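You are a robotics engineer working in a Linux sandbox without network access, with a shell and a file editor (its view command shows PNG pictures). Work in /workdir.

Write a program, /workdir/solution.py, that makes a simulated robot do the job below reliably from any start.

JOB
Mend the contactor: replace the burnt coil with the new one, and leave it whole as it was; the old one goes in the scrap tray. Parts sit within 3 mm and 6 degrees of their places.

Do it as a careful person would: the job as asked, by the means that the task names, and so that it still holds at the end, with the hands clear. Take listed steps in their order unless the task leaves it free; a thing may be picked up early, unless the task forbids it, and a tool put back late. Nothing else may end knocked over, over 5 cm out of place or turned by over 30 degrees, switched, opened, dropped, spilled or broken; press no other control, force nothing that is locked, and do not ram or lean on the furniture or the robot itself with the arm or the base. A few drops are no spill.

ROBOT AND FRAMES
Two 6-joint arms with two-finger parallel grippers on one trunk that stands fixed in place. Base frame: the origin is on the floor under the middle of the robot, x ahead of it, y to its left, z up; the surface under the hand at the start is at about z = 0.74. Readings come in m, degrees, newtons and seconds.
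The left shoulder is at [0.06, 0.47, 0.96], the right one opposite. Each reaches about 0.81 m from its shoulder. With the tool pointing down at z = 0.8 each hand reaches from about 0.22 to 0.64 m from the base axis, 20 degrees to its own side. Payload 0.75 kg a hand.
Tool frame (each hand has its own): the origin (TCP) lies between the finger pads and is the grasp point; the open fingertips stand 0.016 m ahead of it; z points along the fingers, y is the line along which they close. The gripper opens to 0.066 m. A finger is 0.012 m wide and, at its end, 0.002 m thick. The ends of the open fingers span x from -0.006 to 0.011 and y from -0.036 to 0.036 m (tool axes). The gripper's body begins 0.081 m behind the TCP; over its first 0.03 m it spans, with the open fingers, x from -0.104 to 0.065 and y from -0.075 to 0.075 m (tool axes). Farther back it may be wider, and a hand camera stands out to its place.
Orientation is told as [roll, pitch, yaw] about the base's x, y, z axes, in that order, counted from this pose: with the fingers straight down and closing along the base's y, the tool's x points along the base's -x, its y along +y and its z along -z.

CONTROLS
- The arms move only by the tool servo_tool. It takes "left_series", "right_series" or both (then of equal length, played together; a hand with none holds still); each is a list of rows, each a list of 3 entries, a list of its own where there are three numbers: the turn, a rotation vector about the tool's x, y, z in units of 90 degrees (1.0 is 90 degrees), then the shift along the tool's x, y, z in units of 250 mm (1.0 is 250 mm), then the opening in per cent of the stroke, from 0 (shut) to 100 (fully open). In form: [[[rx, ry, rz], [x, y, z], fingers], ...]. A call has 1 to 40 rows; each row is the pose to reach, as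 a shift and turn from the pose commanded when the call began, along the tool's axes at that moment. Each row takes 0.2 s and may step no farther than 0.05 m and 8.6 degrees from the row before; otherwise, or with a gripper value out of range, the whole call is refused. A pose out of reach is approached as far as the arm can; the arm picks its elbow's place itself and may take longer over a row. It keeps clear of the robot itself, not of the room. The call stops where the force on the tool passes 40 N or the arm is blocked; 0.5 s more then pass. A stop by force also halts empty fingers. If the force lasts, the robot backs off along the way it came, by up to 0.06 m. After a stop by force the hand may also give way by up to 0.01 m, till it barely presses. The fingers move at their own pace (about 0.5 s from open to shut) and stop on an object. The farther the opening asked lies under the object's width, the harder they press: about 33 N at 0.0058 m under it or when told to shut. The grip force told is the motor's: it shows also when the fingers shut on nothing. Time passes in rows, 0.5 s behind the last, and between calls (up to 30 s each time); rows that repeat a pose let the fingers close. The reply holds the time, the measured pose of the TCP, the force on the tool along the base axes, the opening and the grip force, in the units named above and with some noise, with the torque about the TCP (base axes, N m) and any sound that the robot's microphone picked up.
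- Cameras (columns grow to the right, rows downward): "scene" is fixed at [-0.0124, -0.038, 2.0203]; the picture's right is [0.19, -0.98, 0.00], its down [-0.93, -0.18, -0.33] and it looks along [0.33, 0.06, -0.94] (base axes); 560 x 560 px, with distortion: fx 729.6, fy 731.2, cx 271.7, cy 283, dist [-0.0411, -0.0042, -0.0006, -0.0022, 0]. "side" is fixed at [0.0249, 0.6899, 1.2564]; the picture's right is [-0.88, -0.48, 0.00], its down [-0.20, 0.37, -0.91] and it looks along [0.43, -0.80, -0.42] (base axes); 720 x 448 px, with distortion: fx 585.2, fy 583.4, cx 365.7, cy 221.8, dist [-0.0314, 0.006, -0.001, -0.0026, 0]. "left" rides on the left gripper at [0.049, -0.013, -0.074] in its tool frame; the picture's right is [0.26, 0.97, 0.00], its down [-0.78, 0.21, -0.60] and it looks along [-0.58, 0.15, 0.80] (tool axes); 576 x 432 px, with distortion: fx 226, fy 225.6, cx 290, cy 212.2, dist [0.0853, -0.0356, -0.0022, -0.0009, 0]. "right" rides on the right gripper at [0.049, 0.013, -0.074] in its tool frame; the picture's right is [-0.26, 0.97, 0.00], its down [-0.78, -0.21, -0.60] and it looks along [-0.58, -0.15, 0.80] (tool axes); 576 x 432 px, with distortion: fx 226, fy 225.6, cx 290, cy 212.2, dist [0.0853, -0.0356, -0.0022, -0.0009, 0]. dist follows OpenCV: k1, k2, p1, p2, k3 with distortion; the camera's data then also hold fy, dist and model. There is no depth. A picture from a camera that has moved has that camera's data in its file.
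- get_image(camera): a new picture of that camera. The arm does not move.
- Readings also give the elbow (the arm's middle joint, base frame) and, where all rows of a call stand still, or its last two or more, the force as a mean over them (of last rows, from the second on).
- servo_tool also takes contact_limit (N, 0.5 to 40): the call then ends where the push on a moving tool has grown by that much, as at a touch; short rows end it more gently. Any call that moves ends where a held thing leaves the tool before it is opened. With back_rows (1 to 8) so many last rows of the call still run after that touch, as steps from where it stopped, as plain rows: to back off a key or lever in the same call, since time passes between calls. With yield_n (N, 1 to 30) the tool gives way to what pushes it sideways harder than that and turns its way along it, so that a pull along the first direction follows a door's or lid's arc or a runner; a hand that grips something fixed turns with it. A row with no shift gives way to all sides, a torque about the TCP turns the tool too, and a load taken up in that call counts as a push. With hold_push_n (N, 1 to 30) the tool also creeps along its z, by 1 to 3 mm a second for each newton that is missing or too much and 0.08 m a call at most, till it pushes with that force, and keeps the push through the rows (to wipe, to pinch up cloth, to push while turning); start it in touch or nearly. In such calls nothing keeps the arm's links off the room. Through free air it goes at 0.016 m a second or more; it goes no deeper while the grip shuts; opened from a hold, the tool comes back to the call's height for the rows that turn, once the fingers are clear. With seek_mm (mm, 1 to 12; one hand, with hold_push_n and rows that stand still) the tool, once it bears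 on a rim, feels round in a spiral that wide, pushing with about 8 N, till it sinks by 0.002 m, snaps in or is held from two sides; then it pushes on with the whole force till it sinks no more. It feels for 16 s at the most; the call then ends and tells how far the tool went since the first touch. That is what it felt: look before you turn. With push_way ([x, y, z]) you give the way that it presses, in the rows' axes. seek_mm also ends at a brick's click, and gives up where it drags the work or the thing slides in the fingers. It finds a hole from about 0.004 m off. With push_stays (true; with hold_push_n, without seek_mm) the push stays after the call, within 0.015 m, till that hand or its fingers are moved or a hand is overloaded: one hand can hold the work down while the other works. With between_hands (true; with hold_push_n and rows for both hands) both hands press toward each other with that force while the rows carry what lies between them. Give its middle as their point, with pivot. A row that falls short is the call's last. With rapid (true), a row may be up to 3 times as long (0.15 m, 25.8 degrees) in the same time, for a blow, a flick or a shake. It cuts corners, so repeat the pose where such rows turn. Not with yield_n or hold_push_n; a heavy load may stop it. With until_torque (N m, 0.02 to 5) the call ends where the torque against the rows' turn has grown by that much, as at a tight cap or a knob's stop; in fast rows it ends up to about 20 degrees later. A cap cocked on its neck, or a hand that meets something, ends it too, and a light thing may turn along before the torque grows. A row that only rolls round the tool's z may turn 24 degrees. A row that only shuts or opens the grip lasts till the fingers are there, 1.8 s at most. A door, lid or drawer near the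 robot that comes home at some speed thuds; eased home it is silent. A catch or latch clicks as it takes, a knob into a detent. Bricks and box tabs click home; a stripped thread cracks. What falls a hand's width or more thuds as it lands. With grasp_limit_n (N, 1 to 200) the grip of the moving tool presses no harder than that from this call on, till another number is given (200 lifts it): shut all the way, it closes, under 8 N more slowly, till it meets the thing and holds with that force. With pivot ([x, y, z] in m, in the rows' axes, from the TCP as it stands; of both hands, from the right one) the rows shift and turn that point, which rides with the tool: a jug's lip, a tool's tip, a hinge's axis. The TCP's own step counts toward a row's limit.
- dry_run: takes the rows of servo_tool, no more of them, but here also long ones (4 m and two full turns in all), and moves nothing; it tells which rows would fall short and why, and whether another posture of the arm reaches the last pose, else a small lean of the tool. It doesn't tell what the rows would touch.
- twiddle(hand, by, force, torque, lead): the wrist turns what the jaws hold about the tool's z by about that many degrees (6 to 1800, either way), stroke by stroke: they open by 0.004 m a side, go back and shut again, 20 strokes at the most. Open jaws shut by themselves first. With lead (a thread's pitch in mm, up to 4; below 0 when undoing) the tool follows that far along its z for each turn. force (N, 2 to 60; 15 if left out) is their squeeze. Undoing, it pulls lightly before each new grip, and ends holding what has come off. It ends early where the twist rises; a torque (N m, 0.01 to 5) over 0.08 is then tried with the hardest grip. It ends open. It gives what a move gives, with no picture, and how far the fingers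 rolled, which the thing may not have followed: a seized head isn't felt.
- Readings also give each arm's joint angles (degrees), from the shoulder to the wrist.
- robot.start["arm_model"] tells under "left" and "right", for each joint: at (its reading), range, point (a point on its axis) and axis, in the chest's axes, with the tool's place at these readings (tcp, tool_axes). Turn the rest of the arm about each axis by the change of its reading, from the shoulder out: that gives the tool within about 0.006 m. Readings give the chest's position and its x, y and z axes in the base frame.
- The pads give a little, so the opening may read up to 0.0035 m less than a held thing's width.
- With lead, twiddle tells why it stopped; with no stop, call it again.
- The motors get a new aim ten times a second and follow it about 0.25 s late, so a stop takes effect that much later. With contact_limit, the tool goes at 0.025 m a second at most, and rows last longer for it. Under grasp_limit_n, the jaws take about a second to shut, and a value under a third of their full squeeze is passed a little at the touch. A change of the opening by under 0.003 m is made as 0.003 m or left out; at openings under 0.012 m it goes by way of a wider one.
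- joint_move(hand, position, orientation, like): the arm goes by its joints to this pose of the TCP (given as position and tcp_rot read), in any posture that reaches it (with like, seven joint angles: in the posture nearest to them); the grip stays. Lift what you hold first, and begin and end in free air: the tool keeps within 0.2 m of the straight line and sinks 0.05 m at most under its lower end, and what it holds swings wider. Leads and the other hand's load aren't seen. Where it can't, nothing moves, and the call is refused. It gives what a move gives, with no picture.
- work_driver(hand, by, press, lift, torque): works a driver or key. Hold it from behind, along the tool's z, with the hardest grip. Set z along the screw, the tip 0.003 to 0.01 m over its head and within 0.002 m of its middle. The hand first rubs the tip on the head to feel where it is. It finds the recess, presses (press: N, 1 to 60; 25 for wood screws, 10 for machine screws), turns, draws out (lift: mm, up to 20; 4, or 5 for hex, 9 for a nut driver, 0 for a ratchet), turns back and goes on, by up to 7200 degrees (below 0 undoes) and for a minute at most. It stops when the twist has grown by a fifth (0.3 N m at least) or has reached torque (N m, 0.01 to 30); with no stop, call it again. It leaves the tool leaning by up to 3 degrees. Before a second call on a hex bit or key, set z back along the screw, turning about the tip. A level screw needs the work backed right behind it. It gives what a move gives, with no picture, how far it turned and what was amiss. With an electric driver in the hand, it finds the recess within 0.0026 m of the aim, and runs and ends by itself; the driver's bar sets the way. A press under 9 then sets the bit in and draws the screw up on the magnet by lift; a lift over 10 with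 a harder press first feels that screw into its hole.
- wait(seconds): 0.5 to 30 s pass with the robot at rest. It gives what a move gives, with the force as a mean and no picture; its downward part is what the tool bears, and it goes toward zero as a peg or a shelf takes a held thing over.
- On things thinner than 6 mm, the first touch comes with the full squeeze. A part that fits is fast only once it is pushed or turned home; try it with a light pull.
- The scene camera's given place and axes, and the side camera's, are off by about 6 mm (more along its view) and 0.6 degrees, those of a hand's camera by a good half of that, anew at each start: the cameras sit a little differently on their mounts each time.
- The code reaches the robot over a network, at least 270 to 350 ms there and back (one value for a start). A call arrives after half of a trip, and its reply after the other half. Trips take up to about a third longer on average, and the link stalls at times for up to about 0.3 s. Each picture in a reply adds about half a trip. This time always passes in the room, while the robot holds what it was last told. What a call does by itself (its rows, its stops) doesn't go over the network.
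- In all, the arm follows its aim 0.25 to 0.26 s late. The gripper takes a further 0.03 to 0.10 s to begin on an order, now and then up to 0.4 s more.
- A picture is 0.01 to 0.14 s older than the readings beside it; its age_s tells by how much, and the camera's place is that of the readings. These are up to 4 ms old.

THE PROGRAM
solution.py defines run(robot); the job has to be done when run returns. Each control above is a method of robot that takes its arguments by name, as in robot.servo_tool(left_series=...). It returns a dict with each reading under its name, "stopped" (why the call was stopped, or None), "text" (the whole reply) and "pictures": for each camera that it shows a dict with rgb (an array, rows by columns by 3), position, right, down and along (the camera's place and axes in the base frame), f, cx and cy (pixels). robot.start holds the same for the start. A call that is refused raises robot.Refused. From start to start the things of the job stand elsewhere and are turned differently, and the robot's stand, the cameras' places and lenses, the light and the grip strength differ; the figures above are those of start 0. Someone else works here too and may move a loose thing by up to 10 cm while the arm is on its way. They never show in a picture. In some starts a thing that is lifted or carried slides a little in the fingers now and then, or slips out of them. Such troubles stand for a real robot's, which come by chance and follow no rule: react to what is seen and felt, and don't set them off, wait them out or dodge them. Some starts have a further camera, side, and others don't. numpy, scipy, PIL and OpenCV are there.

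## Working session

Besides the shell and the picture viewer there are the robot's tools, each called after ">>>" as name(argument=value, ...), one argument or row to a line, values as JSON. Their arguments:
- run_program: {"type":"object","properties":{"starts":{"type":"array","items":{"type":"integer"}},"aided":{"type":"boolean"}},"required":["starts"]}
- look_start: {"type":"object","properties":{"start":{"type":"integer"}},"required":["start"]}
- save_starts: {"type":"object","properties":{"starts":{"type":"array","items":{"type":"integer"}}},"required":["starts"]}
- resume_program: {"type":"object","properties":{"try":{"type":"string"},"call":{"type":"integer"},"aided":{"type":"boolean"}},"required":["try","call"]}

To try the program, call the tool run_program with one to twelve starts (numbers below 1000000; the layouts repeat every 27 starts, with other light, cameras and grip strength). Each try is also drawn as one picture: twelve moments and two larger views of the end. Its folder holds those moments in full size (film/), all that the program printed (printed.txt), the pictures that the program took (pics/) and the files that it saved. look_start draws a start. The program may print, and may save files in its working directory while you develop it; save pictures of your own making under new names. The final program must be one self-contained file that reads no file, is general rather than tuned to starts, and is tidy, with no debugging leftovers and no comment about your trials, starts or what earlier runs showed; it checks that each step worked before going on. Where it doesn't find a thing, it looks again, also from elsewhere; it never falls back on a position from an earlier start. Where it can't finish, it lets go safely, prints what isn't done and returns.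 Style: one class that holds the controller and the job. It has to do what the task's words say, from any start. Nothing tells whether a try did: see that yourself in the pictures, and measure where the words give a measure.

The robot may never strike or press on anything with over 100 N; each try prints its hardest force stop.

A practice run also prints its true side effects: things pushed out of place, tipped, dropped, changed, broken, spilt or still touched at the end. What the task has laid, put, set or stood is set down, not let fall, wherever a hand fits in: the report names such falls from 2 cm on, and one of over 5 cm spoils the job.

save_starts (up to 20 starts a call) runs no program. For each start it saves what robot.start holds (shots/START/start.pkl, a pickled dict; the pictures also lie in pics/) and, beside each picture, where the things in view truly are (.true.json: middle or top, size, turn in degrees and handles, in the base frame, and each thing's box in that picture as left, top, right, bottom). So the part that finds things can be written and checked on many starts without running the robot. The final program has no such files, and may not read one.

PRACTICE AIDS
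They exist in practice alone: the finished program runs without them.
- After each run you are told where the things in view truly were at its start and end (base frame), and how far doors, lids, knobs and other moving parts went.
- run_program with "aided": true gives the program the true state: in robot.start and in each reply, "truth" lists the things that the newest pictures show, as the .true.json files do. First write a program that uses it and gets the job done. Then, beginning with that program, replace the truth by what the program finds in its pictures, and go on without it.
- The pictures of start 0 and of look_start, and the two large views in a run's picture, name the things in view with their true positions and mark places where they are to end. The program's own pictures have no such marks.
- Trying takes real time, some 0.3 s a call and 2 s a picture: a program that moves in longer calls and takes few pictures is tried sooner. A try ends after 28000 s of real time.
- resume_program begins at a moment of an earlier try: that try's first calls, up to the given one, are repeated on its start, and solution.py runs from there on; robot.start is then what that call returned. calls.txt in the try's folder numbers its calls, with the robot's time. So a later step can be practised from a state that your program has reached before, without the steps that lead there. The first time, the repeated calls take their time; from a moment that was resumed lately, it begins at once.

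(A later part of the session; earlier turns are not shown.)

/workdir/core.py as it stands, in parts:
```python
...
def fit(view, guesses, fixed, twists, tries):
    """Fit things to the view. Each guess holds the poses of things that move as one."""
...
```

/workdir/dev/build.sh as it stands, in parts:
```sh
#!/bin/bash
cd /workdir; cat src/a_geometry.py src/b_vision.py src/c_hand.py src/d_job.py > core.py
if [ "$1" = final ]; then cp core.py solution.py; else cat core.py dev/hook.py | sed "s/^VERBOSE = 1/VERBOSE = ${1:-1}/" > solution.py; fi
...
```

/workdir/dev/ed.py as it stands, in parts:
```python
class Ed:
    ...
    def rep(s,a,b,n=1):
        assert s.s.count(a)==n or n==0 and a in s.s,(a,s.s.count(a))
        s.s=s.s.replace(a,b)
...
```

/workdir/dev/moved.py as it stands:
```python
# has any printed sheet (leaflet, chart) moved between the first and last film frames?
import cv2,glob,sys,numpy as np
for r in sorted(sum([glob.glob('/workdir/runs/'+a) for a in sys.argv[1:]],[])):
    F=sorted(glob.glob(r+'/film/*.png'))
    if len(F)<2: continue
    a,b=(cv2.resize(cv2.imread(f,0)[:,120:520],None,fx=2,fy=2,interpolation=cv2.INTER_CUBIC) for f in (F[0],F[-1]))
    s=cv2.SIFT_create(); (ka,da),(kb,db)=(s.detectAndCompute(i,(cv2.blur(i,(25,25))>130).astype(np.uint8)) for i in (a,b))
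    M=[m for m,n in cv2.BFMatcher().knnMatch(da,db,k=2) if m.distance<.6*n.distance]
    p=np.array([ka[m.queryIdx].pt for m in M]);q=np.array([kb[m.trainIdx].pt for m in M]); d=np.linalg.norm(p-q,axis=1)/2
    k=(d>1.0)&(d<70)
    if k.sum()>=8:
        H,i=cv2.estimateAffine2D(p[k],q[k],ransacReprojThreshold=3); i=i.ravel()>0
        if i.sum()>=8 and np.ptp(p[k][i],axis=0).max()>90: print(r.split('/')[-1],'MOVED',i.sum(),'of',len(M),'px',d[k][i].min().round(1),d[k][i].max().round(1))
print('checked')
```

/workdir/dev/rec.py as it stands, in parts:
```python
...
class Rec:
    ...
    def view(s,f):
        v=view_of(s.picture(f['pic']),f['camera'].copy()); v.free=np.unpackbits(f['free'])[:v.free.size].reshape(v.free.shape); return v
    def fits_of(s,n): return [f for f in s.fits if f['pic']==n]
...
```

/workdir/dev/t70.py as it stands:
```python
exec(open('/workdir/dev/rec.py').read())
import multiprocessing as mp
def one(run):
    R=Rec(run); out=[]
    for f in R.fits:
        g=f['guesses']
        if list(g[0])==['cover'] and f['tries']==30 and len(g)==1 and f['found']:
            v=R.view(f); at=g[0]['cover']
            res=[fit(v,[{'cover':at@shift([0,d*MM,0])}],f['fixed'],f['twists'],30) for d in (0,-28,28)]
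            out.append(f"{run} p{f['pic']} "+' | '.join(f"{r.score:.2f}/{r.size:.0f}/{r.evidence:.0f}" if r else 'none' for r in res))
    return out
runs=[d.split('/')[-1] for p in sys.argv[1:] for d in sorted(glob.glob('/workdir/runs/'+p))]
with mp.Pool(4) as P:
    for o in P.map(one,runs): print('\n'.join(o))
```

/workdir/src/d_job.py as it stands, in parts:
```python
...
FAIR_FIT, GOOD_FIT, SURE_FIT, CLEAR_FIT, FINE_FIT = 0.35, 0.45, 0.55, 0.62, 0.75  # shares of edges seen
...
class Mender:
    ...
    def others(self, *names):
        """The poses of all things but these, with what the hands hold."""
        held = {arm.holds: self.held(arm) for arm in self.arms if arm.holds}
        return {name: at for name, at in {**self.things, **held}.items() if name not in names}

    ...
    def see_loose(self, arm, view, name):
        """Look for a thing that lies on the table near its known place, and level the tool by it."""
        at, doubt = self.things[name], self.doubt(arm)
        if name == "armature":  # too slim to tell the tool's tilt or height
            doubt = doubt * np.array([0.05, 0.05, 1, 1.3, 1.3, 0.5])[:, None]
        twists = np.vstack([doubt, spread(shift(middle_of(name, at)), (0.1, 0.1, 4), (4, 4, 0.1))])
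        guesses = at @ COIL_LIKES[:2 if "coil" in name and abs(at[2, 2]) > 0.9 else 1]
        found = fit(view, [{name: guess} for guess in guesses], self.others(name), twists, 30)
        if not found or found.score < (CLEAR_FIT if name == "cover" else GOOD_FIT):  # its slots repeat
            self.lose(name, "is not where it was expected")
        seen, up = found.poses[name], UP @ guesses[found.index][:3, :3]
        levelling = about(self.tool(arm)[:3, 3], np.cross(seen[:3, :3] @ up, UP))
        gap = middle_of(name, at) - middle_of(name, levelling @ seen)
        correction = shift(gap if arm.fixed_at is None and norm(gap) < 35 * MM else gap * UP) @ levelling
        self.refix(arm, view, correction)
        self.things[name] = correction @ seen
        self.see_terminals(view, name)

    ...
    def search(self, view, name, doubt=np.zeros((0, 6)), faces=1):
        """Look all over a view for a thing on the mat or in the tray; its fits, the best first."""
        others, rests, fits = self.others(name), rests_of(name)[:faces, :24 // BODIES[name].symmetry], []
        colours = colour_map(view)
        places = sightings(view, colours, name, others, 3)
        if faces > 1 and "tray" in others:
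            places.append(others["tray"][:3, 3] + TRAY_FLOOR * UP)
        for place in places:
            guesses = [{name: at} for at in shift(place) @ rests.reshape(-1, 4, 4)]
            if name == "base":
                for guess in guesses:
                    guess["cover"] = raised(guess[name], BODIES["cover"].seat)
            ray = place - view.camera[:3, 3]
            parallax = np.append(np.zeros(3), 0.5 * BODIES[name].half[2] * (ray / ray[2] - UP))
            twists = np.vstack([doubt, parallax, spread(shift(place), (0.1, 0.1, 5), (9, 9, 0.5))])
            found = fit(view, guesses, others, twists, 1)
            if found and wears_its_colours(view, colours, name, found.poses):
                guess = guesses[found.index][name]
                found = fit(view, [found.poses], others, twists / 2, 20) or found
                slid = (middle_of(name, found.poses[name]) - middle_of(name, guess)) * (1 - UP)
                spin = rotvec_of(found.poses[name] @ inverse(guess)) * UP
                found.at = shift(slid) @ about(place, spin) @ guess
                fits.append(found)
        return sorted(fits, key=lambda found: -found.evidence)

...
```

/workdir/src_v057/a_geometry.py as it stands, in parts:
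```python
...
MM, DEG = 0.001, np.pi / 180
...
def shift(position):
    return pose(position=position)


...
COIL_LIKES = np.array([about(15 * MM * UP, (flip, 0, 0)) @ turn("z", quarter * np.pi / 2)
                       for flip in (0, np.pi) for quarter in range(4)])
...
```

View /workdir/pics/m.png

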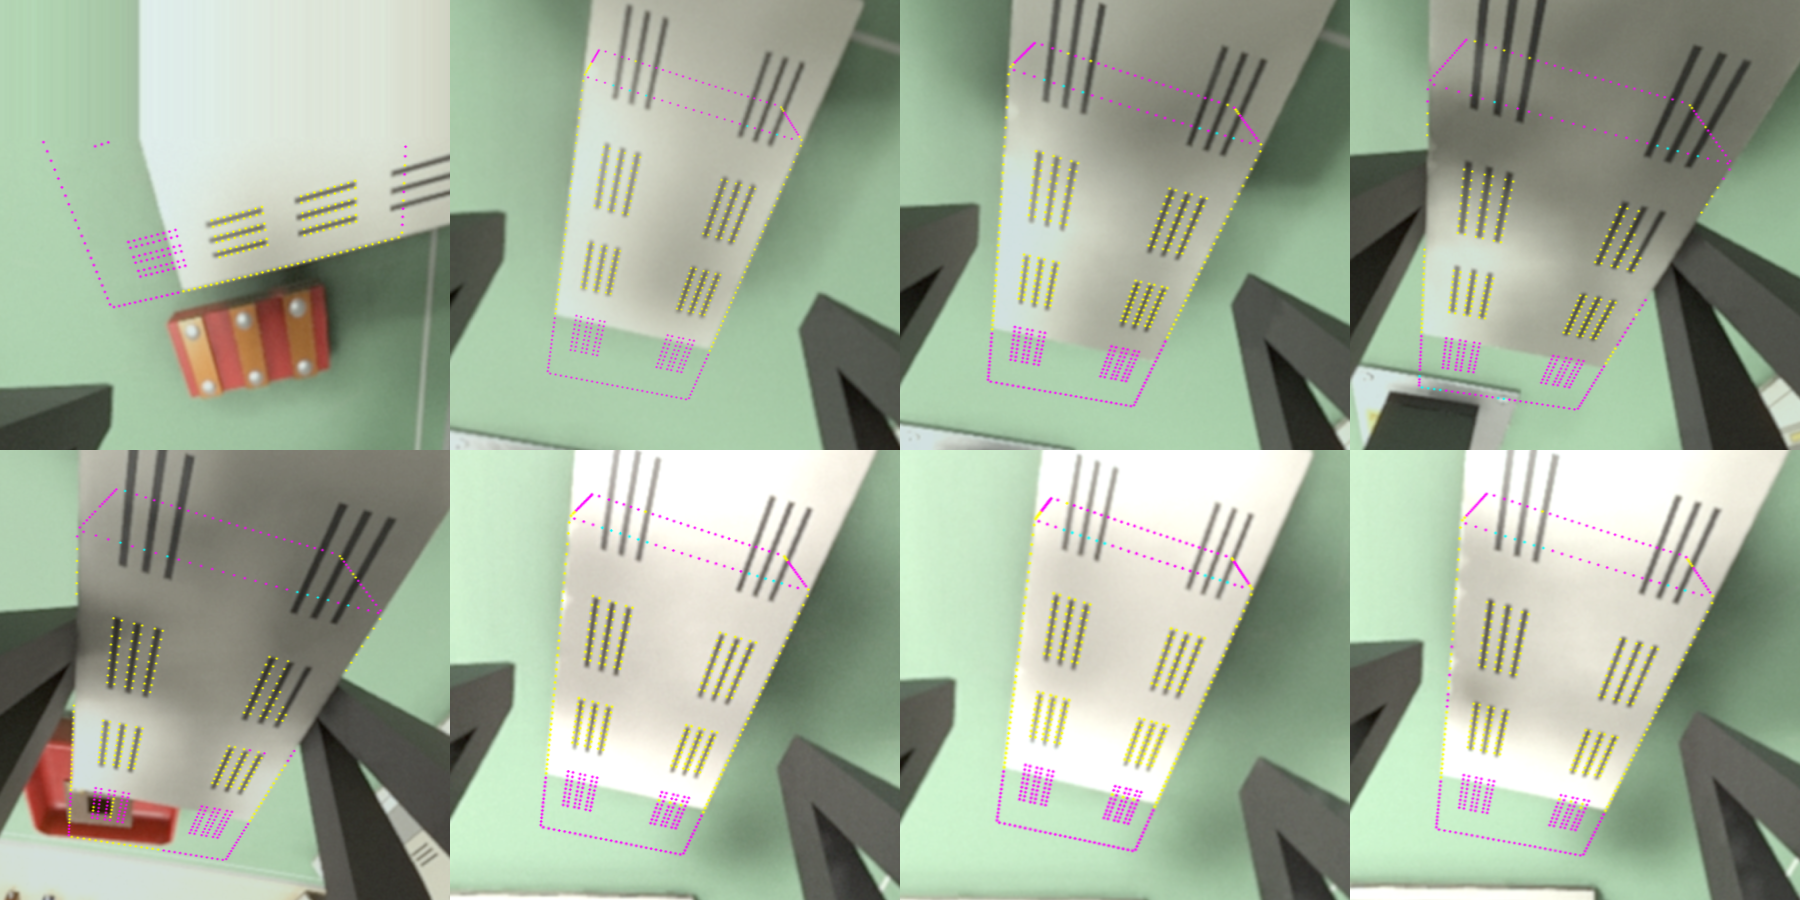

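```bash
cd /workdir; grep -n "COIL_LIKES" -B1 -A1 src/a_geometry.py; sed -n 100,180p src/a_geometry.py; python3 dev/t70.py '060*' | head -8; python3 - <<'EOF'
exec(open('/workdir/dev/rec.py').read())
R=Rec('060*')
for f in R.fits_of(0):
    if list(f['guesses'][0])==['cover'] and f['tries']==20:
        v=R.view(f); at=f['guesses'][0]['cover']
        res=[fit(v,[{'cover':at@shift([0,d*MM,0])}],f['fixed'],f['twists'],20) for d in (0,-28,28)]
        print(' | '.join(f"{r.score:.2f}/{r.size:.0f}/{r.evidence:.0f} {r.poses['cover'][:2,3]*1000}" if r else 'none' for r in res))
EOF
```

```text
161-# The turns and flips that leave a coil's outline much the same.
162:COIL_LIKES = np.array([about(15 * MM * UP, (flip, 0, 0)) @ turn("z", quarter * np.pi / 2)
163-                       for flip in (0, np.pi) for quarter in range(4)])

    points, ways = [], []
    for span in spans:
        for axis in np.flatnonzero(span[:, 1] - span[:, 0] >= 3):
            count = int((span[axis, 1] - span[axis, 0]) / 2)
            way, u, v = np.roll(np.eye(3), -axis, 0)
            along = np.outer(np.linspace(*span[axis], 2 * count + 1)[1::2], way)
            for corner in [u * i + v * j for i in u @ span for j in v @ span]:
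                a, b, c, d = (paint_at(along + corner + 0.06 * (i * u + j * v))
                              for i in (-1, 1) for j in (-1, 1))
                flat = (a == b) & (c == d) | (a == c) & (b == d)
                edge = ~flat & (np.min([a, b, c, d], 0) < 0) & (crisp(along + corner) if crisp else True)
                points.append((along + corner)[edge])
                ways.append(np.tile(way, (edge.sum(), 1)))
    points, first = np.unique(np.vstack(points).round(1), axis=0, return_index=True)
    half = np.array([high[:, 0].max(), high[:, 1].max(), high[:, 2].max() / 2]).round() * MM
    top = np.mgrid[0.15:0.85:4j, 0.15:0.85:4j, 1:2].reshape(3, -1, 1).T
    marks = (low[:, None] + top * (high - low)[:, None])[[coat == "brass" for coat in coats]]
    tones = np.array([[TONES[coat.split("/")[face]] for face in (0, -1)] for coat in coats])
    return SimpleNamespace(low=low * MM, high=high * MM, half=half, middle=half[2] * UP,
                           points=points * MM, ways=np.vstack(ways)[first], marks=marks.reshape(-1, 3) * MM,
                           tones=tones, colours=colours, symmetry=symmetry,
                           pinch=pinch * MM, seat=seat * MM, rim=rim * MM)


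def coil(*colours):
    """A coil; its terminals lie toward -x, as does the contactor's label."""
    colour = colours[0]
    bobbin = [box for x, y, z in ((24, 23, (0.3, 2.3)), (20.6, 19.5, (2.3, 28)), (24, 23, (28, 30)))
              for box in boxes(colour, (10.5, x), y, z) + boxes(colour, 10.5, (8.5, y), z)]
    terminals = [("brass", (-24.2, -15.1), y, (30, 31.2)) for y in ((-20, -10.2), (10.2, 20))]
    return body(bobbin + terminals, colours, 1, pinch=12, seat=12, rim=46)


BODIES = {
    "base": body(boxes("steel", 50, 70, (0, 4)) + [("brass", (-44.1, -33.4), (-20, 20), (3, 4.02))]
                 + boxes("dark", 28, 50.1, (4, 12)) + boxes("dark", 28, (39, 50.1), (12, 52))
                 + boxes("dark", 23.5, (39, 45.7), (52, 57.7))
                 + boxes("dark", (11, 15.3), (32.5, 39), (12, 54))
                 + boxes("iron", 10, (29.3, 38), (12, 46.1)) + boxes("iron", 9.6, 7.5, (12, 46.1)),
                 ("steel", "pale"), 1),
    "cover": body(boxes("pale", 28, 50, (30, 33)) + boxes("pale", (24.5, 28), 50, (0, 30))
                  + boxes("pale", 24.5, (46.5, 50), (0, 30))
                  + [box for x in (12.1, 16.2, 20.2) for y in (9, (19, 37))
                     for box in boxes("dark", (x - 0.8, x + 0.8), y, (32, 33.02))],
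                  ("steel", "pale"), 2, pinch=12, seat=52, rim=58),
    "carrier": body(boxes("red", 16, 31.3, (9, 17.5)) + boxes("red", (10.8, 16), 31.3, (0, 9))
                    + [box for y in (5, (16, 25.6)) for box in boxes("copper/red", 16, y, (17.5, 20.5))],
                    ("red", "copper", "pink", "brown"), 2, pinch=6, seat=53, rim=62),
    "armature": body(boxes("iron/shade", 9.9, 37.9, (0.3, 15.7))
                     + [box for y in (1.8, (24.4, 28)) for box in boxes("copper", 9.92, y, (6.2, 9.8))],
                     ("iron", "dark", "steel", "pale"), 2, pinch=6, seat=46.1, rim=58),
    "burnt coil": coil("brown", "dark"),
    "new coil": coil("blue", "azure"),
    "tray": body(boxes("red", 48, 48, (0, 4)) + boxes("red", (49.9, 50), 50, (4, 30))
                 + boxes("red", 50, (49.9, 50), (4, 30))
                 + boxes("red", (50, 54), 54, (29.9, 30)) + boxes("red", 50, (50, 54), (29.9, 30)),
                 ("red", "pink"), 4,
                 crisp=lambda p: (np.abs(p[:, :2]).min(1) < 44) & (np.abs(p[:, 2] - 15) > 14)),
}
TRAY_FLOOR = 4 * MM
# The turns and flips that leave a coil's outline much the same.
COIL_LIKES = np.array([about(15 * MM * UP, (flip, 0, 0)) @ turn("z", quarter * np.pi / 2)
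                       for flip in (0, np.pi) for quarter in range(4)])


def corners(low, high):
    """The eight corners of each box."""
    picks = np.array([[i, j, k] for i in (0, 1) for j in (0, 1) for k in (0, 1)], bool)
    return np.where(picks, high[..., None, :], low[..., None, :])


def hull_of(name):
    """The corners of the box round a thing, those at its foot coming at the even places."""
    return corners(BODIES[name].middle - BODIES[name].half, BODIES[name].middle + BODIES[name].half)


def middle_of(name, at):
    return apply(at, BODIES[name].middle[None])[..., 0, :]


060_start232 p12 0.65/707/174 | 0.44/657/29 | 1.00/848/507
060_start232 p13 0.63/805/188 | 0.36/647/-25 | 0.96/827/464
060_start232 p18 0.65/787/193 | 0.39/636/-8 | 1.00/818/487
060_start232 p19 0.65/734/185 | 0.38/584/-12 | 1.00/800/479
060_start232 p20 0.63/795/185 | 0.38/639/-13 | 0.97/833/478
060_start232 p25 0.65/781/192 | 0.38/627/-15 | 0.99/827/490
060_start232 p26 0.65/725/183 | 0.38/586/-10 | 1.00/800/479
060_start232 p27 0.64/799/188 | 0.37/640/-18 | 0.98/835/481
0.60/446/90 [421.93 268.67] | 0.29/479/-53 [422.06 240.61] | 1.00/453/271 [421.71 295.6 ]
0.55/449/64 [421.92 264.9 ] | 0.27/491/-69 [421.95 236.84] | 1.00/453/265 [421.67 295.59]
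0.32/146/-19 [616.06 206.1 ] | 0.34/144/-11 [620.49 205.46] | 0.12/220/-61 [573.73 211.67]
```

```bash
cd /workdir; python3 - <<'EOF'
exec(open('/workdir/dev/ed.py').read())
with Ed('src/a_geometry.py') as e:
    e.rep("""                       for flip in (0, np.pi) for quarter in range(4)])
""","""                       for flip in (0, np.pi) for quarter in range(4)])
# The shifts that leave the cover's rows of slots much the same.
COVER_LIKES = shift(np.outer([0, -28, 28], [0, MM, 0]))
""")
with Ed('src/d_job.py') as e:
    e.rep("""        guesses = at @ COIL_LIKES[:2 if "coil" in name and abs(at[2, 2]) > 0.9 else 1]
        found = fit(view, [{name: guess} for guess in guesses], self.others(name), twists, 30)
        if not found or found.score < (CLEAR_FIT if name == "cover" else GOOD_FIT):  # its slots repeat
""","""        turnable = "coil" in name and abs(at[2, 2]) > 0.9
        guesses = at @ (COVER_LIKES if name == "cover" else COIL_LIKES[:2 if turnable else 1])
        found = fit(view, [{name: guess} for guess in guesses], self.others(name), twists, 30)
        if not found or found.score < (CLEAR_FIT if name == "cover" else GOOD_FIT):  # its slots repeat
""")
    e.rep("""                guess = guesses[found.index][name]
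                found = fit(view, [found.poses], others, twists / 2, 20) or found
""","""                guess, likes = guesses[found.index][name], [found.poses]
                if name == "cover":
                    likes = [{name: at} for at in found.poses[name] @ COVER_LIKES]
                found = fit(view, likes, others, twists / 2, 20) or found
""")
EOF
dev/build.sh 2; awk 'length>108' src/*.py
```

```text
1647 core.py
```

>>> run_program(
  starts=[234,235,236,237,238,239,240,241,242,243,244,245],
)

```text
start 234: the program ran to its end; ended at 469 s after 303 calls; force stops 1, the hardest at 40 N; side effects: none; picture: runs/061_start234/film.png
truly, at the start (base frame, m): new coil middle [0.321, 0.001, 0.755], turned -28.0 degrees; arc cover middle [0.5, 0.145, 0.809], turned -90.0 degrees; burnt coil middle [0.5, 0.145, 0.767], turned -90.0 degrees; scrap tray top [0.505, -0.07, 0.744], turned -90.0 degrees; scrap tray middle [0.505, -0.07, 0.755], turned -90.0 degrees; brown plug middle [0.385, -0.271, 0.746], turned -90.0 degrees; green plug middle [0.345, -0.283, 0.746], turned -90.0 degrees; blue plug middle [0.425, -0.271, 0.746], turned -90.0 degrees; grey plug middle [0.305, -0.295, 0.746], turned -90.0 degrees; black plug middle [0.465, -0.283, 0.746], turned -90.0 degrees; leaflet middle [0.737, 0.201, 0.873], turned -87.0 degrees
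truly, at the end (base frame, m): new coil middle [0.5, 0.144, 0.767], turned -90.0 degrees; arc cover middle [0.5, 0.145, 0.809], turned -90.0 degrees; burnt coil middle [0.504, -0.069, 0.759], turned -45.0 degrees; scrap tray top [0.505, -0.07, 0.744], turned -90.0 degrees; grey plug middle [0.305, -0.295, 0.746], turned -90.0 degrees; green plug middle [0.345, -0.283, 0.746], turned -90.0 degrees; brown plug middle [0.385, -0.271, 0.746], turned -90.0 degrees; blue plug middle [0.425, -0.271, 0.746], turned -90.0 degrees; black plug middle [0.465, -0.283, 0.746], turned -90.0 degrees
Trouble: stopped in row 1 (left hand): the force on the tool passed its limit at 40 N (the
  t=461 call 299 HEARD snap STOP None F=[-7.0, 6.7, 25.5] w=0.0
END t 469.1 calls 303 pics 55 cpu 76

start 235: the program ran to its end; ended at 437 s after 255 calls; force stops 0; side effects: none; picture: runs/061_start235/film.png
truly, at the start (base frame, m): new coil middle [0.475, 0.024, 0.755], turned -57.0 degrees; arc cover middle [0.35, 0.045, 0.809], turned -90.0 degrees; burnt coil middle [0.35, 0.045, 0.767], turned -90.0 degrees; scrap tray top [0.357, -0.1, 0.744], turned 73.0 degrees; scrap tray middle [0.357, -0.1, 0.755], turned 73.0 degrees; blue plug middle [0.275, -0.371, 0.746], turned -90.0 degrees; black plug middle [0.315, -0.383, 0.746], turned -90.0 degrees; brown plug middle [0.235, -0.371, 0.746], turned -90.0 degrees; green plug middle [0.195, -0.383, 0.746], turned -90.0 degrees; leaflet middle [0.661, 0.042, 0.873], turned -95.0 degrees
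truly, at the end (base frame, m): new coil middle [0.351, 0.044, 0.767], turned -90.0 degrees; arc cover middle [0.35, 0.045, 0.809], turned -90.0 degrees; burnt coil middle [0.357, -0.1, 0.759], turned -122.0 degrees; scrap tray top [0.357, -0.099, 0.744], turned 73.0 degrees; black plug middle [0.315, -0.383, 0.746], turned -90.0 degrees; blue plug middle [0.275, -0.371, 0.746], turned -90.0 degrees; brown plug middle [0.235, -0.371, 0.746], turned -90.0 degrees; green plug middle [0.195, -0.383, 0.746], turned -90.0 degrees; grey plug middle [0.155, -0.395, 0.746], turned -90.0 degrees; wiring chart middle [0.649, -0.47, 0.873], turned -90.0 degrees; scrap tray middle [0.357, -0.099, 0.755], turned 73.0 degrees
Trouble: the cover is not where it was expected.
  t=428 call 251 HEARD snap STOP None F=[1.0, -3.6, 22.0] w=0.0
END t 437.3 calls 255 pics 49 cpu 85

start 236: the program ran to its end; ended at 654 s after 355 calls; force stops 0; side effects: none; picture: runs/061_start236/film.png
truly, at the start (base frame, m): new coil middle [0.286, -0.177, 0.755], turned 87.0 degrees; arc cover middle [0.45, 0.045, 0.809], turned -90.0 degrees; burnt coil middle [0.45, 0.045, 0.767], turned -90.0 degrees; scrap tray top [0.455, -0.17, 0.744], turned -90.0 degrees; scrap tray middle [0.455, -0.17, 0.755], turned -90.0 degrees; brown plug middle [0.335, -0.371, 0.746], turned -90.0 degrees; blue plug middle [0.375, -0.371, 0.746], turned -90.0 degrees; green plug middle [0.295, -0.383, 0.746], turned -90.0 degrees; black plug middle [0.415, -0.383, 0.746], turned -90.0 degrees; grey plug middle [0.255, -0.395, 0.746], turned -90.0 degrees; leaflet middle [0.714, 0.009, 0.873], turned -98.0 degrees
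truly, at the end (base frame, m): new coil middle [0.45, 0.045, 0.767], turned -90.0 degrees; arc cover middle [0.45, 0.045, 0.809], turned -90.0 degrees; burnt coil middle [0.453, -0.172, 0.759], turned -150.0 degrees; scrap tray top [0.455, -0.17, 0.744], turned -90.0 degrees; green plug middle [0.295, -0.383, 0.746], turned -90.0 degrees; brown plug middle [0.335, -0.371, 0.746], turned -90.0 degrees; blue plug middle [0.375, -0.371, 0.746], turned -90.0 degrees; grey plug middle [0.255, -0.395, 0.746], turned -90.0 degrees; black plug middle [0.415, -0.383, 0.746], turned -90.0 degrees; scrap tray middle [0.455, -0.17, 0.755], turned -90.0 degrees; wiring chart middle [0.749, -0.47, 0.873], turned -90.0 degrees
Trouble: the carrier left the fingers.
Trouble: the burnt coil left the fingers.
  t=645 call 351 HEARD snap STOP None F=[1.9, 1.6, 19.8] w=0.0
END t 654.2 calls 355 pics 64 cpu 136

start 237: the program ran to its end; ended at 475 s after 281 calls; force stops 0; side effects: none; picture: runs/061_start237/film.png
truly, at the start (base frame, m): new coil middle [0.34, -0.053, 0.755], turned 102.0 degrees; arc cover middle [0.45, 0.045, 0.809], turned -90.0 degrees; burnt coil middle [0.45, 0.045, 0.767], turned -90.0 degrees; scrap tray top [0.455, -0.17, 0.744], turned -90.0 degrees; scrap tray middle [0.455, -0.17, 0.755], turned -90.0 degrees; leaflet middle [0.652, 0.026, 0.873], turned -93.0 degrees; brown plug middle [0.335, -0.371, 0.746], turned -90.0 degrees; blue plug middle [0.375, -0.371, 0.746], turned -90.0 degrees; green plug middle [0.295, -0.383, 0.746], turned -90.0 degrees; black plug middle [0.415, -0.383, 0.746], turned -90.0 degrees; grey plug middle [0.255, -0.395, 0.746], turned -90.0 degrees
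truly, at the end (base frame, m): new coil middle [0.451, 0.045, 0.767], turned -90.0 degrees; arc cover middle [0.45, 0.045, 0.809], turned -90.0 degrees; burnt coil middle [0.453, -0.171, 0.759], turned 120.0 degrees; scrap tray top [0.455, -0.17, 0.744], turned -90.0 degrees; green plug middle [0.295, -0.383, 0.746], turned -90.0 degrees; grey plug middle [0.255, -0.395, 0.746], turned -90.0 degrees; brown plug middle [0.335, -0.371, 0.746], turned -90.0 degrees; blue plug middle [0.375, -0.371, 0.746], turned -90.0 degrees; black plug middle [0.415, -0.383, 0.746], turned -90.0 degrees; scrap tray middle [0.455, -0.17, 0.755], turned -90.0 degrees
  t=466 call 277 HEARD snap STOP None F=[-15.5, 16.1, 22.7] w=0.0
END t 475.0 calls 281 pics 50 cpu 77

start 238: the program ran to its end; ended at 395 s after 235 calls; force stops 0; side effects: none; picture: runs/061_start238/film.png
truly, at the start (base frame, m): new coil middle [0.557, -0.105, 0.755], turned -175.0 degrees; arc cover middle [0.4, 0.045, 0.809], turned -90.0 degrees; burnt coil middle [0.4, 0.045, 0.767], turned -90.0 degrees; scrap tray top [0.374, -0.089, 0.744], turned -89.0 degrees; scrap tray middle [0.374, -0.089, 0.755], turned -89.0 degrees; blue plug middle [0.325, -0.371, 0.746], turned -90.0 degrees; brown plug middle [0.285, -0.371, 0.746], turned -90.0 degrees; black plug middle [0.365, -0.383, 0.746], turned -90.0 degrees; green plug middle [0.245, -0.383, 0.746], turned -90.0 degrees; grey plug middle [0.205, -0.395, 0.746], turned -90.0 degrees; leaflet middle [0.733, 0.067, 0.873], turned -90.0 degrees
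truly, at the end (base frame, m): new coil middle [0.401, 0.046, 0.767], turned -90.0 degrees; arc cover middle [0.4, 0.045, 0.809], turned -90.0 degrees; burnt coil middle [0.376, -0.09, 0.759], turned -90.0 degrees; scrap tray top [0.374, -0.088, 0.744], turned -89.0 degrees; black plug middle [0.365, -0.383, 0.746], turned -90.0 degrees; blue plug middle [0.325, -0.371, 0.746], turned -90.0 degrees; brown plug middle [0.285, -0.371, 0.746], turned -90.0 degrees; green plug middle [0.245, -0.383, 0.746], turned -90.0 degrees; grey plug middle [0.205, -0.395, 0.746], turned -90.0 degrees; wiring chart middle [0.699, -0.47, 0.873], turned -90.0 degrees; scrap tray middle [0.374, -0.088, 0.755], turned -89.0 degrees
  t=385 call 231 HEARD snap STOP None F=[2.5, -1.0, 25.4] w=0.0
END t 394.4 calls 235 pics 42 cpu 63

start 239: the program ran to its end; ended at 428 s after 263 calls; force stops 0; side effects: none; picture: runs/061_start239/film.png
truly, at the start (base frame, m): new coil middle [0.315, 0.1, 0.755], turned 16.0 degrees; arc cover middle [0.45, 0.145, 0.809], turned -90.0 degrees; burnt coil middle [0.45, 0.145, 0.767], turned -90.0 degrees; scrap tray top [0.455, -0.07, 0.744], turned -90.0 degrees; scrap tray middle [0.455, -0.07, 0.755], turned -90.0 degrees; brown plug middle [0.335, -0.271, 0.746], turned -90.0 degrees; blue plug middle [0.375, -0.271, 0.746], turned -90.0 degrees; leaflet middle [0.671, 0.192, 0.873], turned -92.0 degrees; green plug middle [0.295, -0.283, 0.746], turned -90.0 degrees; black plug middle [0.415, -0.283, 0.746], turned -90.0 degrees; grey plug middle [0.255, -0.295, 0.746], turned -90.0 degrees
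truly, at the end (base frame, m): new coil middle [0.45, 0.144, 0.767], turned -90.0 degrees; arc cover middle [0.45, 0.145, 0.809], turned -90.0 degrees; burnt coil middle [0.455, -0.069, 0.759], turned -135.0 degrees; scrap tray top [0.455, -0.07, 0.744], turned -90.0 degrees; grey plug middle [0.255, -0.295, 0.746], turned -90.0 degrees; green plug middle [0.295, -0.283, 0.746], turned -90.0 degrees; brown plug middle [0.335, -0.271, 0.746], turned -90.0 degrees; blue plug middle [0.375, -0.271, 0.746], turned -90.0 degrees; black plug middle [0.415, -0.283, 0.746], turned -90.0 degrees
  t=419 call 259 HEARD snap STOP None F=[-8.9, 10.2, 21.2] w=0.0
END t 427.6 calls 263 pics 47 cpu 70

start 240: the program ran to its end; ended at 453 s after 274 calls; force stops 0; side effects: none; picture: runs/061_start240/film.png
truly, at the start (base frame, m): new coil middle [0.368, 0.007, 0.755], turned -56.0 degrees; arc cover middle [0.5, 0.095, 0.809], turned -90.0 degrees; burnt coil middle [0.5, 0.095, 0.767], turned -90.0 degrees; scrap tray top [0.501, -0.059, 0.744], turned -38.0 degrees; scrap tray middle [0.501, -0.059, 0.755], turned -38.0 degrees; brown plug middle [0.385, -0.321, 0.746], turned -90.0 degrees; blue plug middle [0.425, -0.321, 0.746], turned -90.0 degrees; green plug middle [0.345, -0.333, 0.746], turned -90.0 degrees; grey plug middle [0.305, -0.345, 0.746], turned -90.0 degrees; black plug middle [0.465, -0.333, 0.746], turned -90.0 degrees
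truly, at the end (base frame, m): new coil middle [0.5, 0.095, 0.767], turned -90.0 degrees; arc cover middle [0.5, 0.095, 0.809], turned -90.0 degrees; burnt coil middle [0.5, -0.06, 0.759], turned -128.0 degrees; scrap tray top [0.501, -0.059, 0.744], turned -38.0 degrees; grey plug middle [0.305, -0.345, 0.746], turned -90.0 degrees; green plug middle [0.345, -0.333, 0.746], turned -90.0 degrees; brown plug middle [0.385, -0.321, 0.746], turned -90.0 degrees; blue plug middle [0.425, -0.321, 0.746], turned -90.0 degrees; black plug middle [0.465, -0.333, 0.746], turned -90.0 degrees
  t=443 call 270 HEARD snap STOP None F=[1.4, 2.3, 27.0] w=0.0
END t 453.0 calls 274 pics 48 cpu 71

start 241: the program ran to its end; ended at 561 s after 325 calls; force stops 0; side effects: none; picture: runs/061_start241/film.png
truly, at the start (base frame, m): new coil middle [0.528, -0.039, 0.755], turned 29.0 degrees; arc cover middle [0.5, 0.145, 0.809], turned -90.0 degrees; burnt coil middle [0.5, 0.145, 0.767], turned -90.0 degrees; scrap tray top [0.356, -0.087, 0.744], turned -142.0 degrees; scrap tray middle [0.356, -0.087, 0.755], turned -142.0 degrees; brown plug middle [0.385, -0.271, 0.746], turned -90.0 degrees; green plug middle [0.345, -0.283, 0.746], turned -90.0 degrees; blue plug middle [0.425, -0.271, 0.746], turned -90.0 degrees; grey plug middle [0.305, -0.295, 0.746], turned -90.0 degrees; black plug middle [0.465, -0.283, 0.746], turned -90.0 degrees; leaflet middle [0.708, 0.123, 0.873], turned -99.0 degrees
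truly, at the end (base frame, m): new coil middle [0.5, 0.145, 0.767], turned -90.0 degrees; arc cover middle [0.5, 0.145, 0.809], turned -90.0 degrees; burnt coil middle [0.356, -0.086, 0.759], turned -52.0 degrees; scrap tray top [0.356, -0.087, 0.744], turned -142.0 degrees; grey plug middle [0.305, -0.295, 0.746], turned -90.0 degrees; green plug middle [0.345, -0.283, 0.746], turned -90.0 degrees; brown plug middle [0.385, -0.271, 0.746], turned -90.0 degrees; blue plug middle [0.425, -0.271, 0.746], turned -90.0 degrees; black plug middle [0.465, -0.283, 0.746], turned -90.0 degrees; scrap tray middle [0.356, -0.087, 0.755], turned -142.0 degrees
Trouble: the armature left the fingers.
Trouble: the new coil is not where it was expected.
  t=552 call 321 HEARD snap STOP None F=[6.0, -0.2, 21.3] w=0.0
END t 560.4 calls 325 pics 58 cpu 115

start 242: the program ran to its end; ended at 400 s after 246 calls; force stops 0; side effects: none; picture: runs/061_start242/film.png
truly, at the start (base frame, m): new coil middle [0.316, -0.001, 0.755], turned -69.0 degrees; arc cover middle [0.45, 0.095, 0.809], turned -90.0 degrees; burnt coil middle [0.45, 0.095, 0.767], turned -90.0 degrees; scrap tray top [0.455, -0.12, 0.744], turned -90.0 degrees; scrap tray middle [0.455, -0.12, 0.755], turned -90.0 degrees; brown plug middle [0.335, -0.321, 0.746], turned -90.0 degrees; green plug middle [0.295, -0.333, 0.746], turned -90.0 degrees; blue plug middle [0.375, -0.321, 0.746], turned -90.0 degrees; grey plug middle [0.255, -0.345, 0.746], turned -90.0 degrees
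truly, at the end (base frame, m): new coil middle [0.451, 0.094, 0.767], turned -90.0 degrees; arc cover middle [0.45, 0.095, 0.809], turned -90.0 degrees; burnt coil middle [0.456, -0.12, 0.759], turned -45.0 degrees; scrap tray top [0.455, -0.12, 0.744], turned -90.0 degrees; green plug middle [0.295, -0.333, 0.746], turned -90.0 degrees; grey plug middle [0.255, -0.345, 0.746], turned -90.0 degrees; brown plug middle [0.335, -0.321, 0.746], turned -90.0 degrees; blue plug middle [0.375, -0.321, 0.746], turned -90.0 degrees; black plug middle [0.415, -0.333, 0.746], turned -90.0 degrees; scrap tray middle [0.455, -0.12, 0.755], turned -90.0 degrees; wiring chart middle [0.749, -0.42, 0.873], turned -90.0 degrees
  t=391 call 242 HEARD snap STOP None F=[3.3, -1.7, 26.6] w=0.0
END t 399.8 calls 246 pics 45 cpu 65

start 243: the program ran to its end; ended at 576 s after 322 calls; force stops 0; side effects: none; picture: runs/061_start243/film.png
truly, at the start (base frame, m): new coil middle [0.405, -0.106, 0.755], turned -133.0 degrees; arc cover middle [0.45, 0.095, 0.809], turned -90.0 degrees; burnt coil middle [0.45, 0.095, 0.767], turned -90.0 degrees; scrap tray top [0.329, 0.059, 0.744], turned 97.0 degrees; scrap tray middle [0.329, 0.059, 0.755], turned 97.0 degrees; brown plug middle [0.335, -0.321, 0.746], turned -90.0 degrees; blue plug middle [0.375, -0.321, 0.746], turned -90.0 degrees; green plug middle [0.295, -0.333, 0.746], turned -90.0 degrees; black plug middle [0.415, -0.333, 0.746], turned -90.0 degrees; grey plug middle [0.255, -0.345, 0.746], turned -90.0 degrees; leaflet middle [0.699, 0.05, 0.873], turned -98.0 degrees
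truly, at the end (base frame, m): new coil middle [0.451, 0.095, 0.767], turned -90.0 degrees; arc cover middle [0.45, 0.095, 0.809], turned -90.0 degrees; burnt coil middle [0.33, 0.061, 0.759], turned -53.0 degrees; scrap tray top [0.329, 0.059, 0.744], turned 97.0 degrees; green plug middle [0.295, -0.333, 0.746], turned -90.0 degrees; grey plug middle [0.255, -0.345, 0.746], turned -90.0 degrees; brown plug middle [0.335, -0.321, 0.746], turned -90.0 degrees; blue plug middle [0.375, -0.321, 0.746], turned -90.0 degrees; black plug middle [0.415, -0.333, 0.746], turned -90.0 degrees; wiring chart middle [0.749, -0.42, 0.873], turned -90.0 degrees
Trouble: the cover left the fingers.
Trouble: the new coil is not where it was expected.
  t=567 call 318 HEARD snap STOP None F=[4.3, -4.8, 27.3] w=0.0
END t 575.6 calls 322 pics 61 cpu 143

start 244: the program ran to its end; ended at 457 s after 289 calls; force stops 0; side effects: none; picture: runs/061_start244/film.png
truly, at the start (base frame, m): new coil middle [0.4, -0.048, 0.755], turned 18.0 degrees; arc cover middle [0.5, 0.195, 0.809], turned -90.0 degrees; burnt coil middle [0.5, 0.195, 0.767], turned -90.0 degrees; scrap tray top [0.505, -0.02, 0.744], turned -90.0 degrees; green plug middle [0.345, -0.233, 0.746], turned -90.0 degrees; brown plug middle [0.385, -0.221, 0.746], turned -90.0 degrees; grey plug middle [0.305, -0.245, 0.746], turned -90.0 degrees; scrap tray middle [0.505, -0.02, 0.755], turned -90.0 degrees; blue plug middle [0.425, -0.221, 0.746], turned -90.0 degrees; black plug middle [0.465, -0.233, 0.746], turned -90.0 degrees
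truly, at the end (base frame, m): new coil middle [0.5, 0.196, 0.767], turned -90.0 degrees; arc cover middle [0.5, 0.195, 0.809], turned -90.0 degrees; burnt coil middle [0.505, -0.018, 0.759], turned -45.0 degrees; scrap tray top [0.505, -0.019, 0.744], turned -90.0 degrees; grey plug middle [0.305, -0.245, 0.746], turned -90.0 degrees; green plug middle [0.345, -0.233, 0.746], turned -90.0 degrees; brown plug middle [0.385, -0.221, 0.746], turned -90.0 degrees; blue plug middle [0.425, -0.221, 0.746], turned -90.0 degrees; black plug middle [0.465, -0.233, 0.746], turned -90.0 degrees
  t=448 call 285 HEARD snap STOP None F=[-0.7, -0.8, 22.9] w=0.0
END t 456.7 calls 289 pics 52 cpu 78

start 245: the program ran to its end; ended at 423 s after 254 calls; force stops 0; side effects: none; picture: runs/061_start245/film.png
truly, at the start (base frame, m): new coil middle [0.34, 0.041, 0.755], turned -177.0 degrees; arc cover middle [0.45, 0.095, 0.809], turned -90.0 degrees; burnt coil middle [0.45, 0.095, 0.767], turned -90.0 degrees; scrap tray top [0.412, -0.08, 0.744], turned -176.0 degrees; scrap tray middle [0.412, -0.08, 0.755], turned -176.0 degrees; brown plug middle [0.335, -0.321, 0.746], turned -90.0 degrees; blue plug middle [0.375, -0.321, 0.746], turned -90.0 degrees; green plug middle [0.295, -0.333, 0.746], turned -90.0 degrees; black plug middle [0.415, -0.333, 0.746], turned -90.0 degrees; grey plug middle [0.255, -0.345, 0.746], turned -90.0 degrees; leaflet middle [0.636, 0.079, 0.873], turned -82.0 degrees
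truly, at the end (base frame, m): new coil middle [0.45, 0.095, 0.767], turned -90.0 degrees; arc cover middle [0.45, 0.095, 0.809], turned -90.0 degrees; burnt coil middle [0.412, -0.08, 0.759], turned 139.0 degrees; scrap tray top [0.412, -0.08, 0.744], turned -176.0 degrees; green plug middle [0.295, -0.333, 0.746], turned -90.0 degrees; grey plug middle [0.255, -0.345, 0.746], turned -90.0 degrees; brown plug middle [0.335, -0.321, 0.746], turned -90.0 degrees; blue plug middle [0.375, -0.321, 0.746], turned -90.0 degrees; black plug middle [0.415, -0.333, 0.746], turned -90.0 degrees; wiring chart middle [0.749, -0.42, 0.873], turned -90.0 degrees
  t=414 call 250 HEARD snap STOP None F=[4.8, -0.9, 22.1] w=0.0
END t 423.1 calls 254 pics 49 cpu 71
```

```bash
cd /workdir; python3 dev/moved.py '061*'; cp -r src src_v061; grep -n -B14 -A3 "Trouble: stopped" runs/061_start234/log.txt | cut -c1-230
```

```text
checked
252-     mv t=288 nudge n=1 z=87.7 e=[ 2.54 -1.76  0.06] want=[ 0.    0.    0.    0.    0.   -0.25] miss=[-0.01  0.07 -0.09 -0.   -0.8   0.05] F=[4.8, -3.2, 1.5]
253-     mv t=289 nudge n=1 z=87.0 e=[-0.24 -0.31 -0.44] want=[0.   0.   0.   0.   0.72 0.  ] miss=[ 0.02  0.04  0.03 -0.19 -0.06  0.  ] F=[-4.6, 1.2, -0.6]
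254-   fit p32 ['armature'] s=0.67 n=156 u=0.2 d=[-0.01 -0.01 -0.  ] r=[-0.01 -0.01  0.01]
255-   fit p32 ['armature'] s=0.59 n=185 u=1.8 d=[ 0.67 -0.03  0.41] r=[ 0.6   0.07 -0.84]
256-   fit p32 ['armature'] s=0.67 n=157 u=0.8 d=[0.01 0.   2.55] r=[ 4.4  -0.03 -0.02]
257-   fit p32 ['armature'] s=0.71 n=157 u=0.7 d=[-0.06 -0.03  0.22] r=[ 0.39 -0.24  0.1 ]
258-   fit p32 ['base', 'new coil'] s=0.89 n=607 u=0.5 d=[-0.43  0.12 -0.12] r=[0.06 0.23 0.11]
259-     mv t=292 line_up n=1 z=80.9 e=[0.07 0.   2.35] want=[ 0.   0.9  0.   0.  -0.   0. ] miss=[-0.02 -0.25 -0.01  0.09  0.17 -0.  ] F=[3.6, -1.2, 5.5]
260-  t=292 p32 entered [-0.86 -0.25 10.47] [-0.48  0.37 -0.16]
261-     mv t=296 sink n=12 z=74.1 e=[-1.52  0.97 -2.28] want=[-0.18  0.8  -0.65  0.67 -0.34 -0.55] miss=[ 0.05  0.22  0.04 -0.18  0.3  -0.05] F=[-21.8, 15.2, -0.1]
262-     mv t=297 nudge n=1 z=71.2 e=[-0.3   0.49  0.87] want=[ 0.    0.41  0.    0.   -0.47  0.25] miss=[-0.   -0.09 -0.02  0.1   0.25 -0.35] F=[-22.0, 14.9, 4.4]
263-     mv t=298 nudge n=1 z=71.0 e=[-0.31  0.15  4.55] want=[ 0.    0.51  0.    0.   -0.55  0.26] miss=[ 0.   -0.44 -0.09  0.    0.58 -0.36] F=[-21.0, 14.2, 9.4]
264-  t=300 call 186 HEARD None STOP stopped in row 1 (left hand): the force on the tool passed its limit at 40 N (the readings are from after the stop); the commanded pose is now the measured one F=[-10.4, 7.3, -0.2] w=19.5
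265-     mv t=300 nudge n=1 z=71.0 e=[-0.09  0.49  8.46] want=[ 0.    0.91  0.   -0.2  -0.83  0.54] miss=[ 0.06 -0.69 -0.41  0.02  1.31 -0.24] F=[-10.4, 7.3, -0.2]
266:Trouble: stopped in row 1 (left hand): the force on the tool passed its limit at 40 N (the readings are from after the stop); the commanded pose is now the measured one.
267-     mv t=302 glide n=4 z=92.0 e=[-1.96  1.63 -8.99] want=[ 0.   -2.46 -1.44  0.19  3.87 -0.48] miss=[-0.02  0.68  0.5   0.1  -0.46 -0.12] F=[-0.3, -0.4, -10.7]
268-   fit p33 ['armature'] s=0.74 n=184 u=0.3 d=[0.   0.01 0.01] r=[-0.02 -0.01  0.02]
269-   fit p33 ['armature'] s=0.83 n=191 u=0.9 d=[ 0.02 -0.01  0.06] r=[-0.32 -0.34  0.3 ]
```

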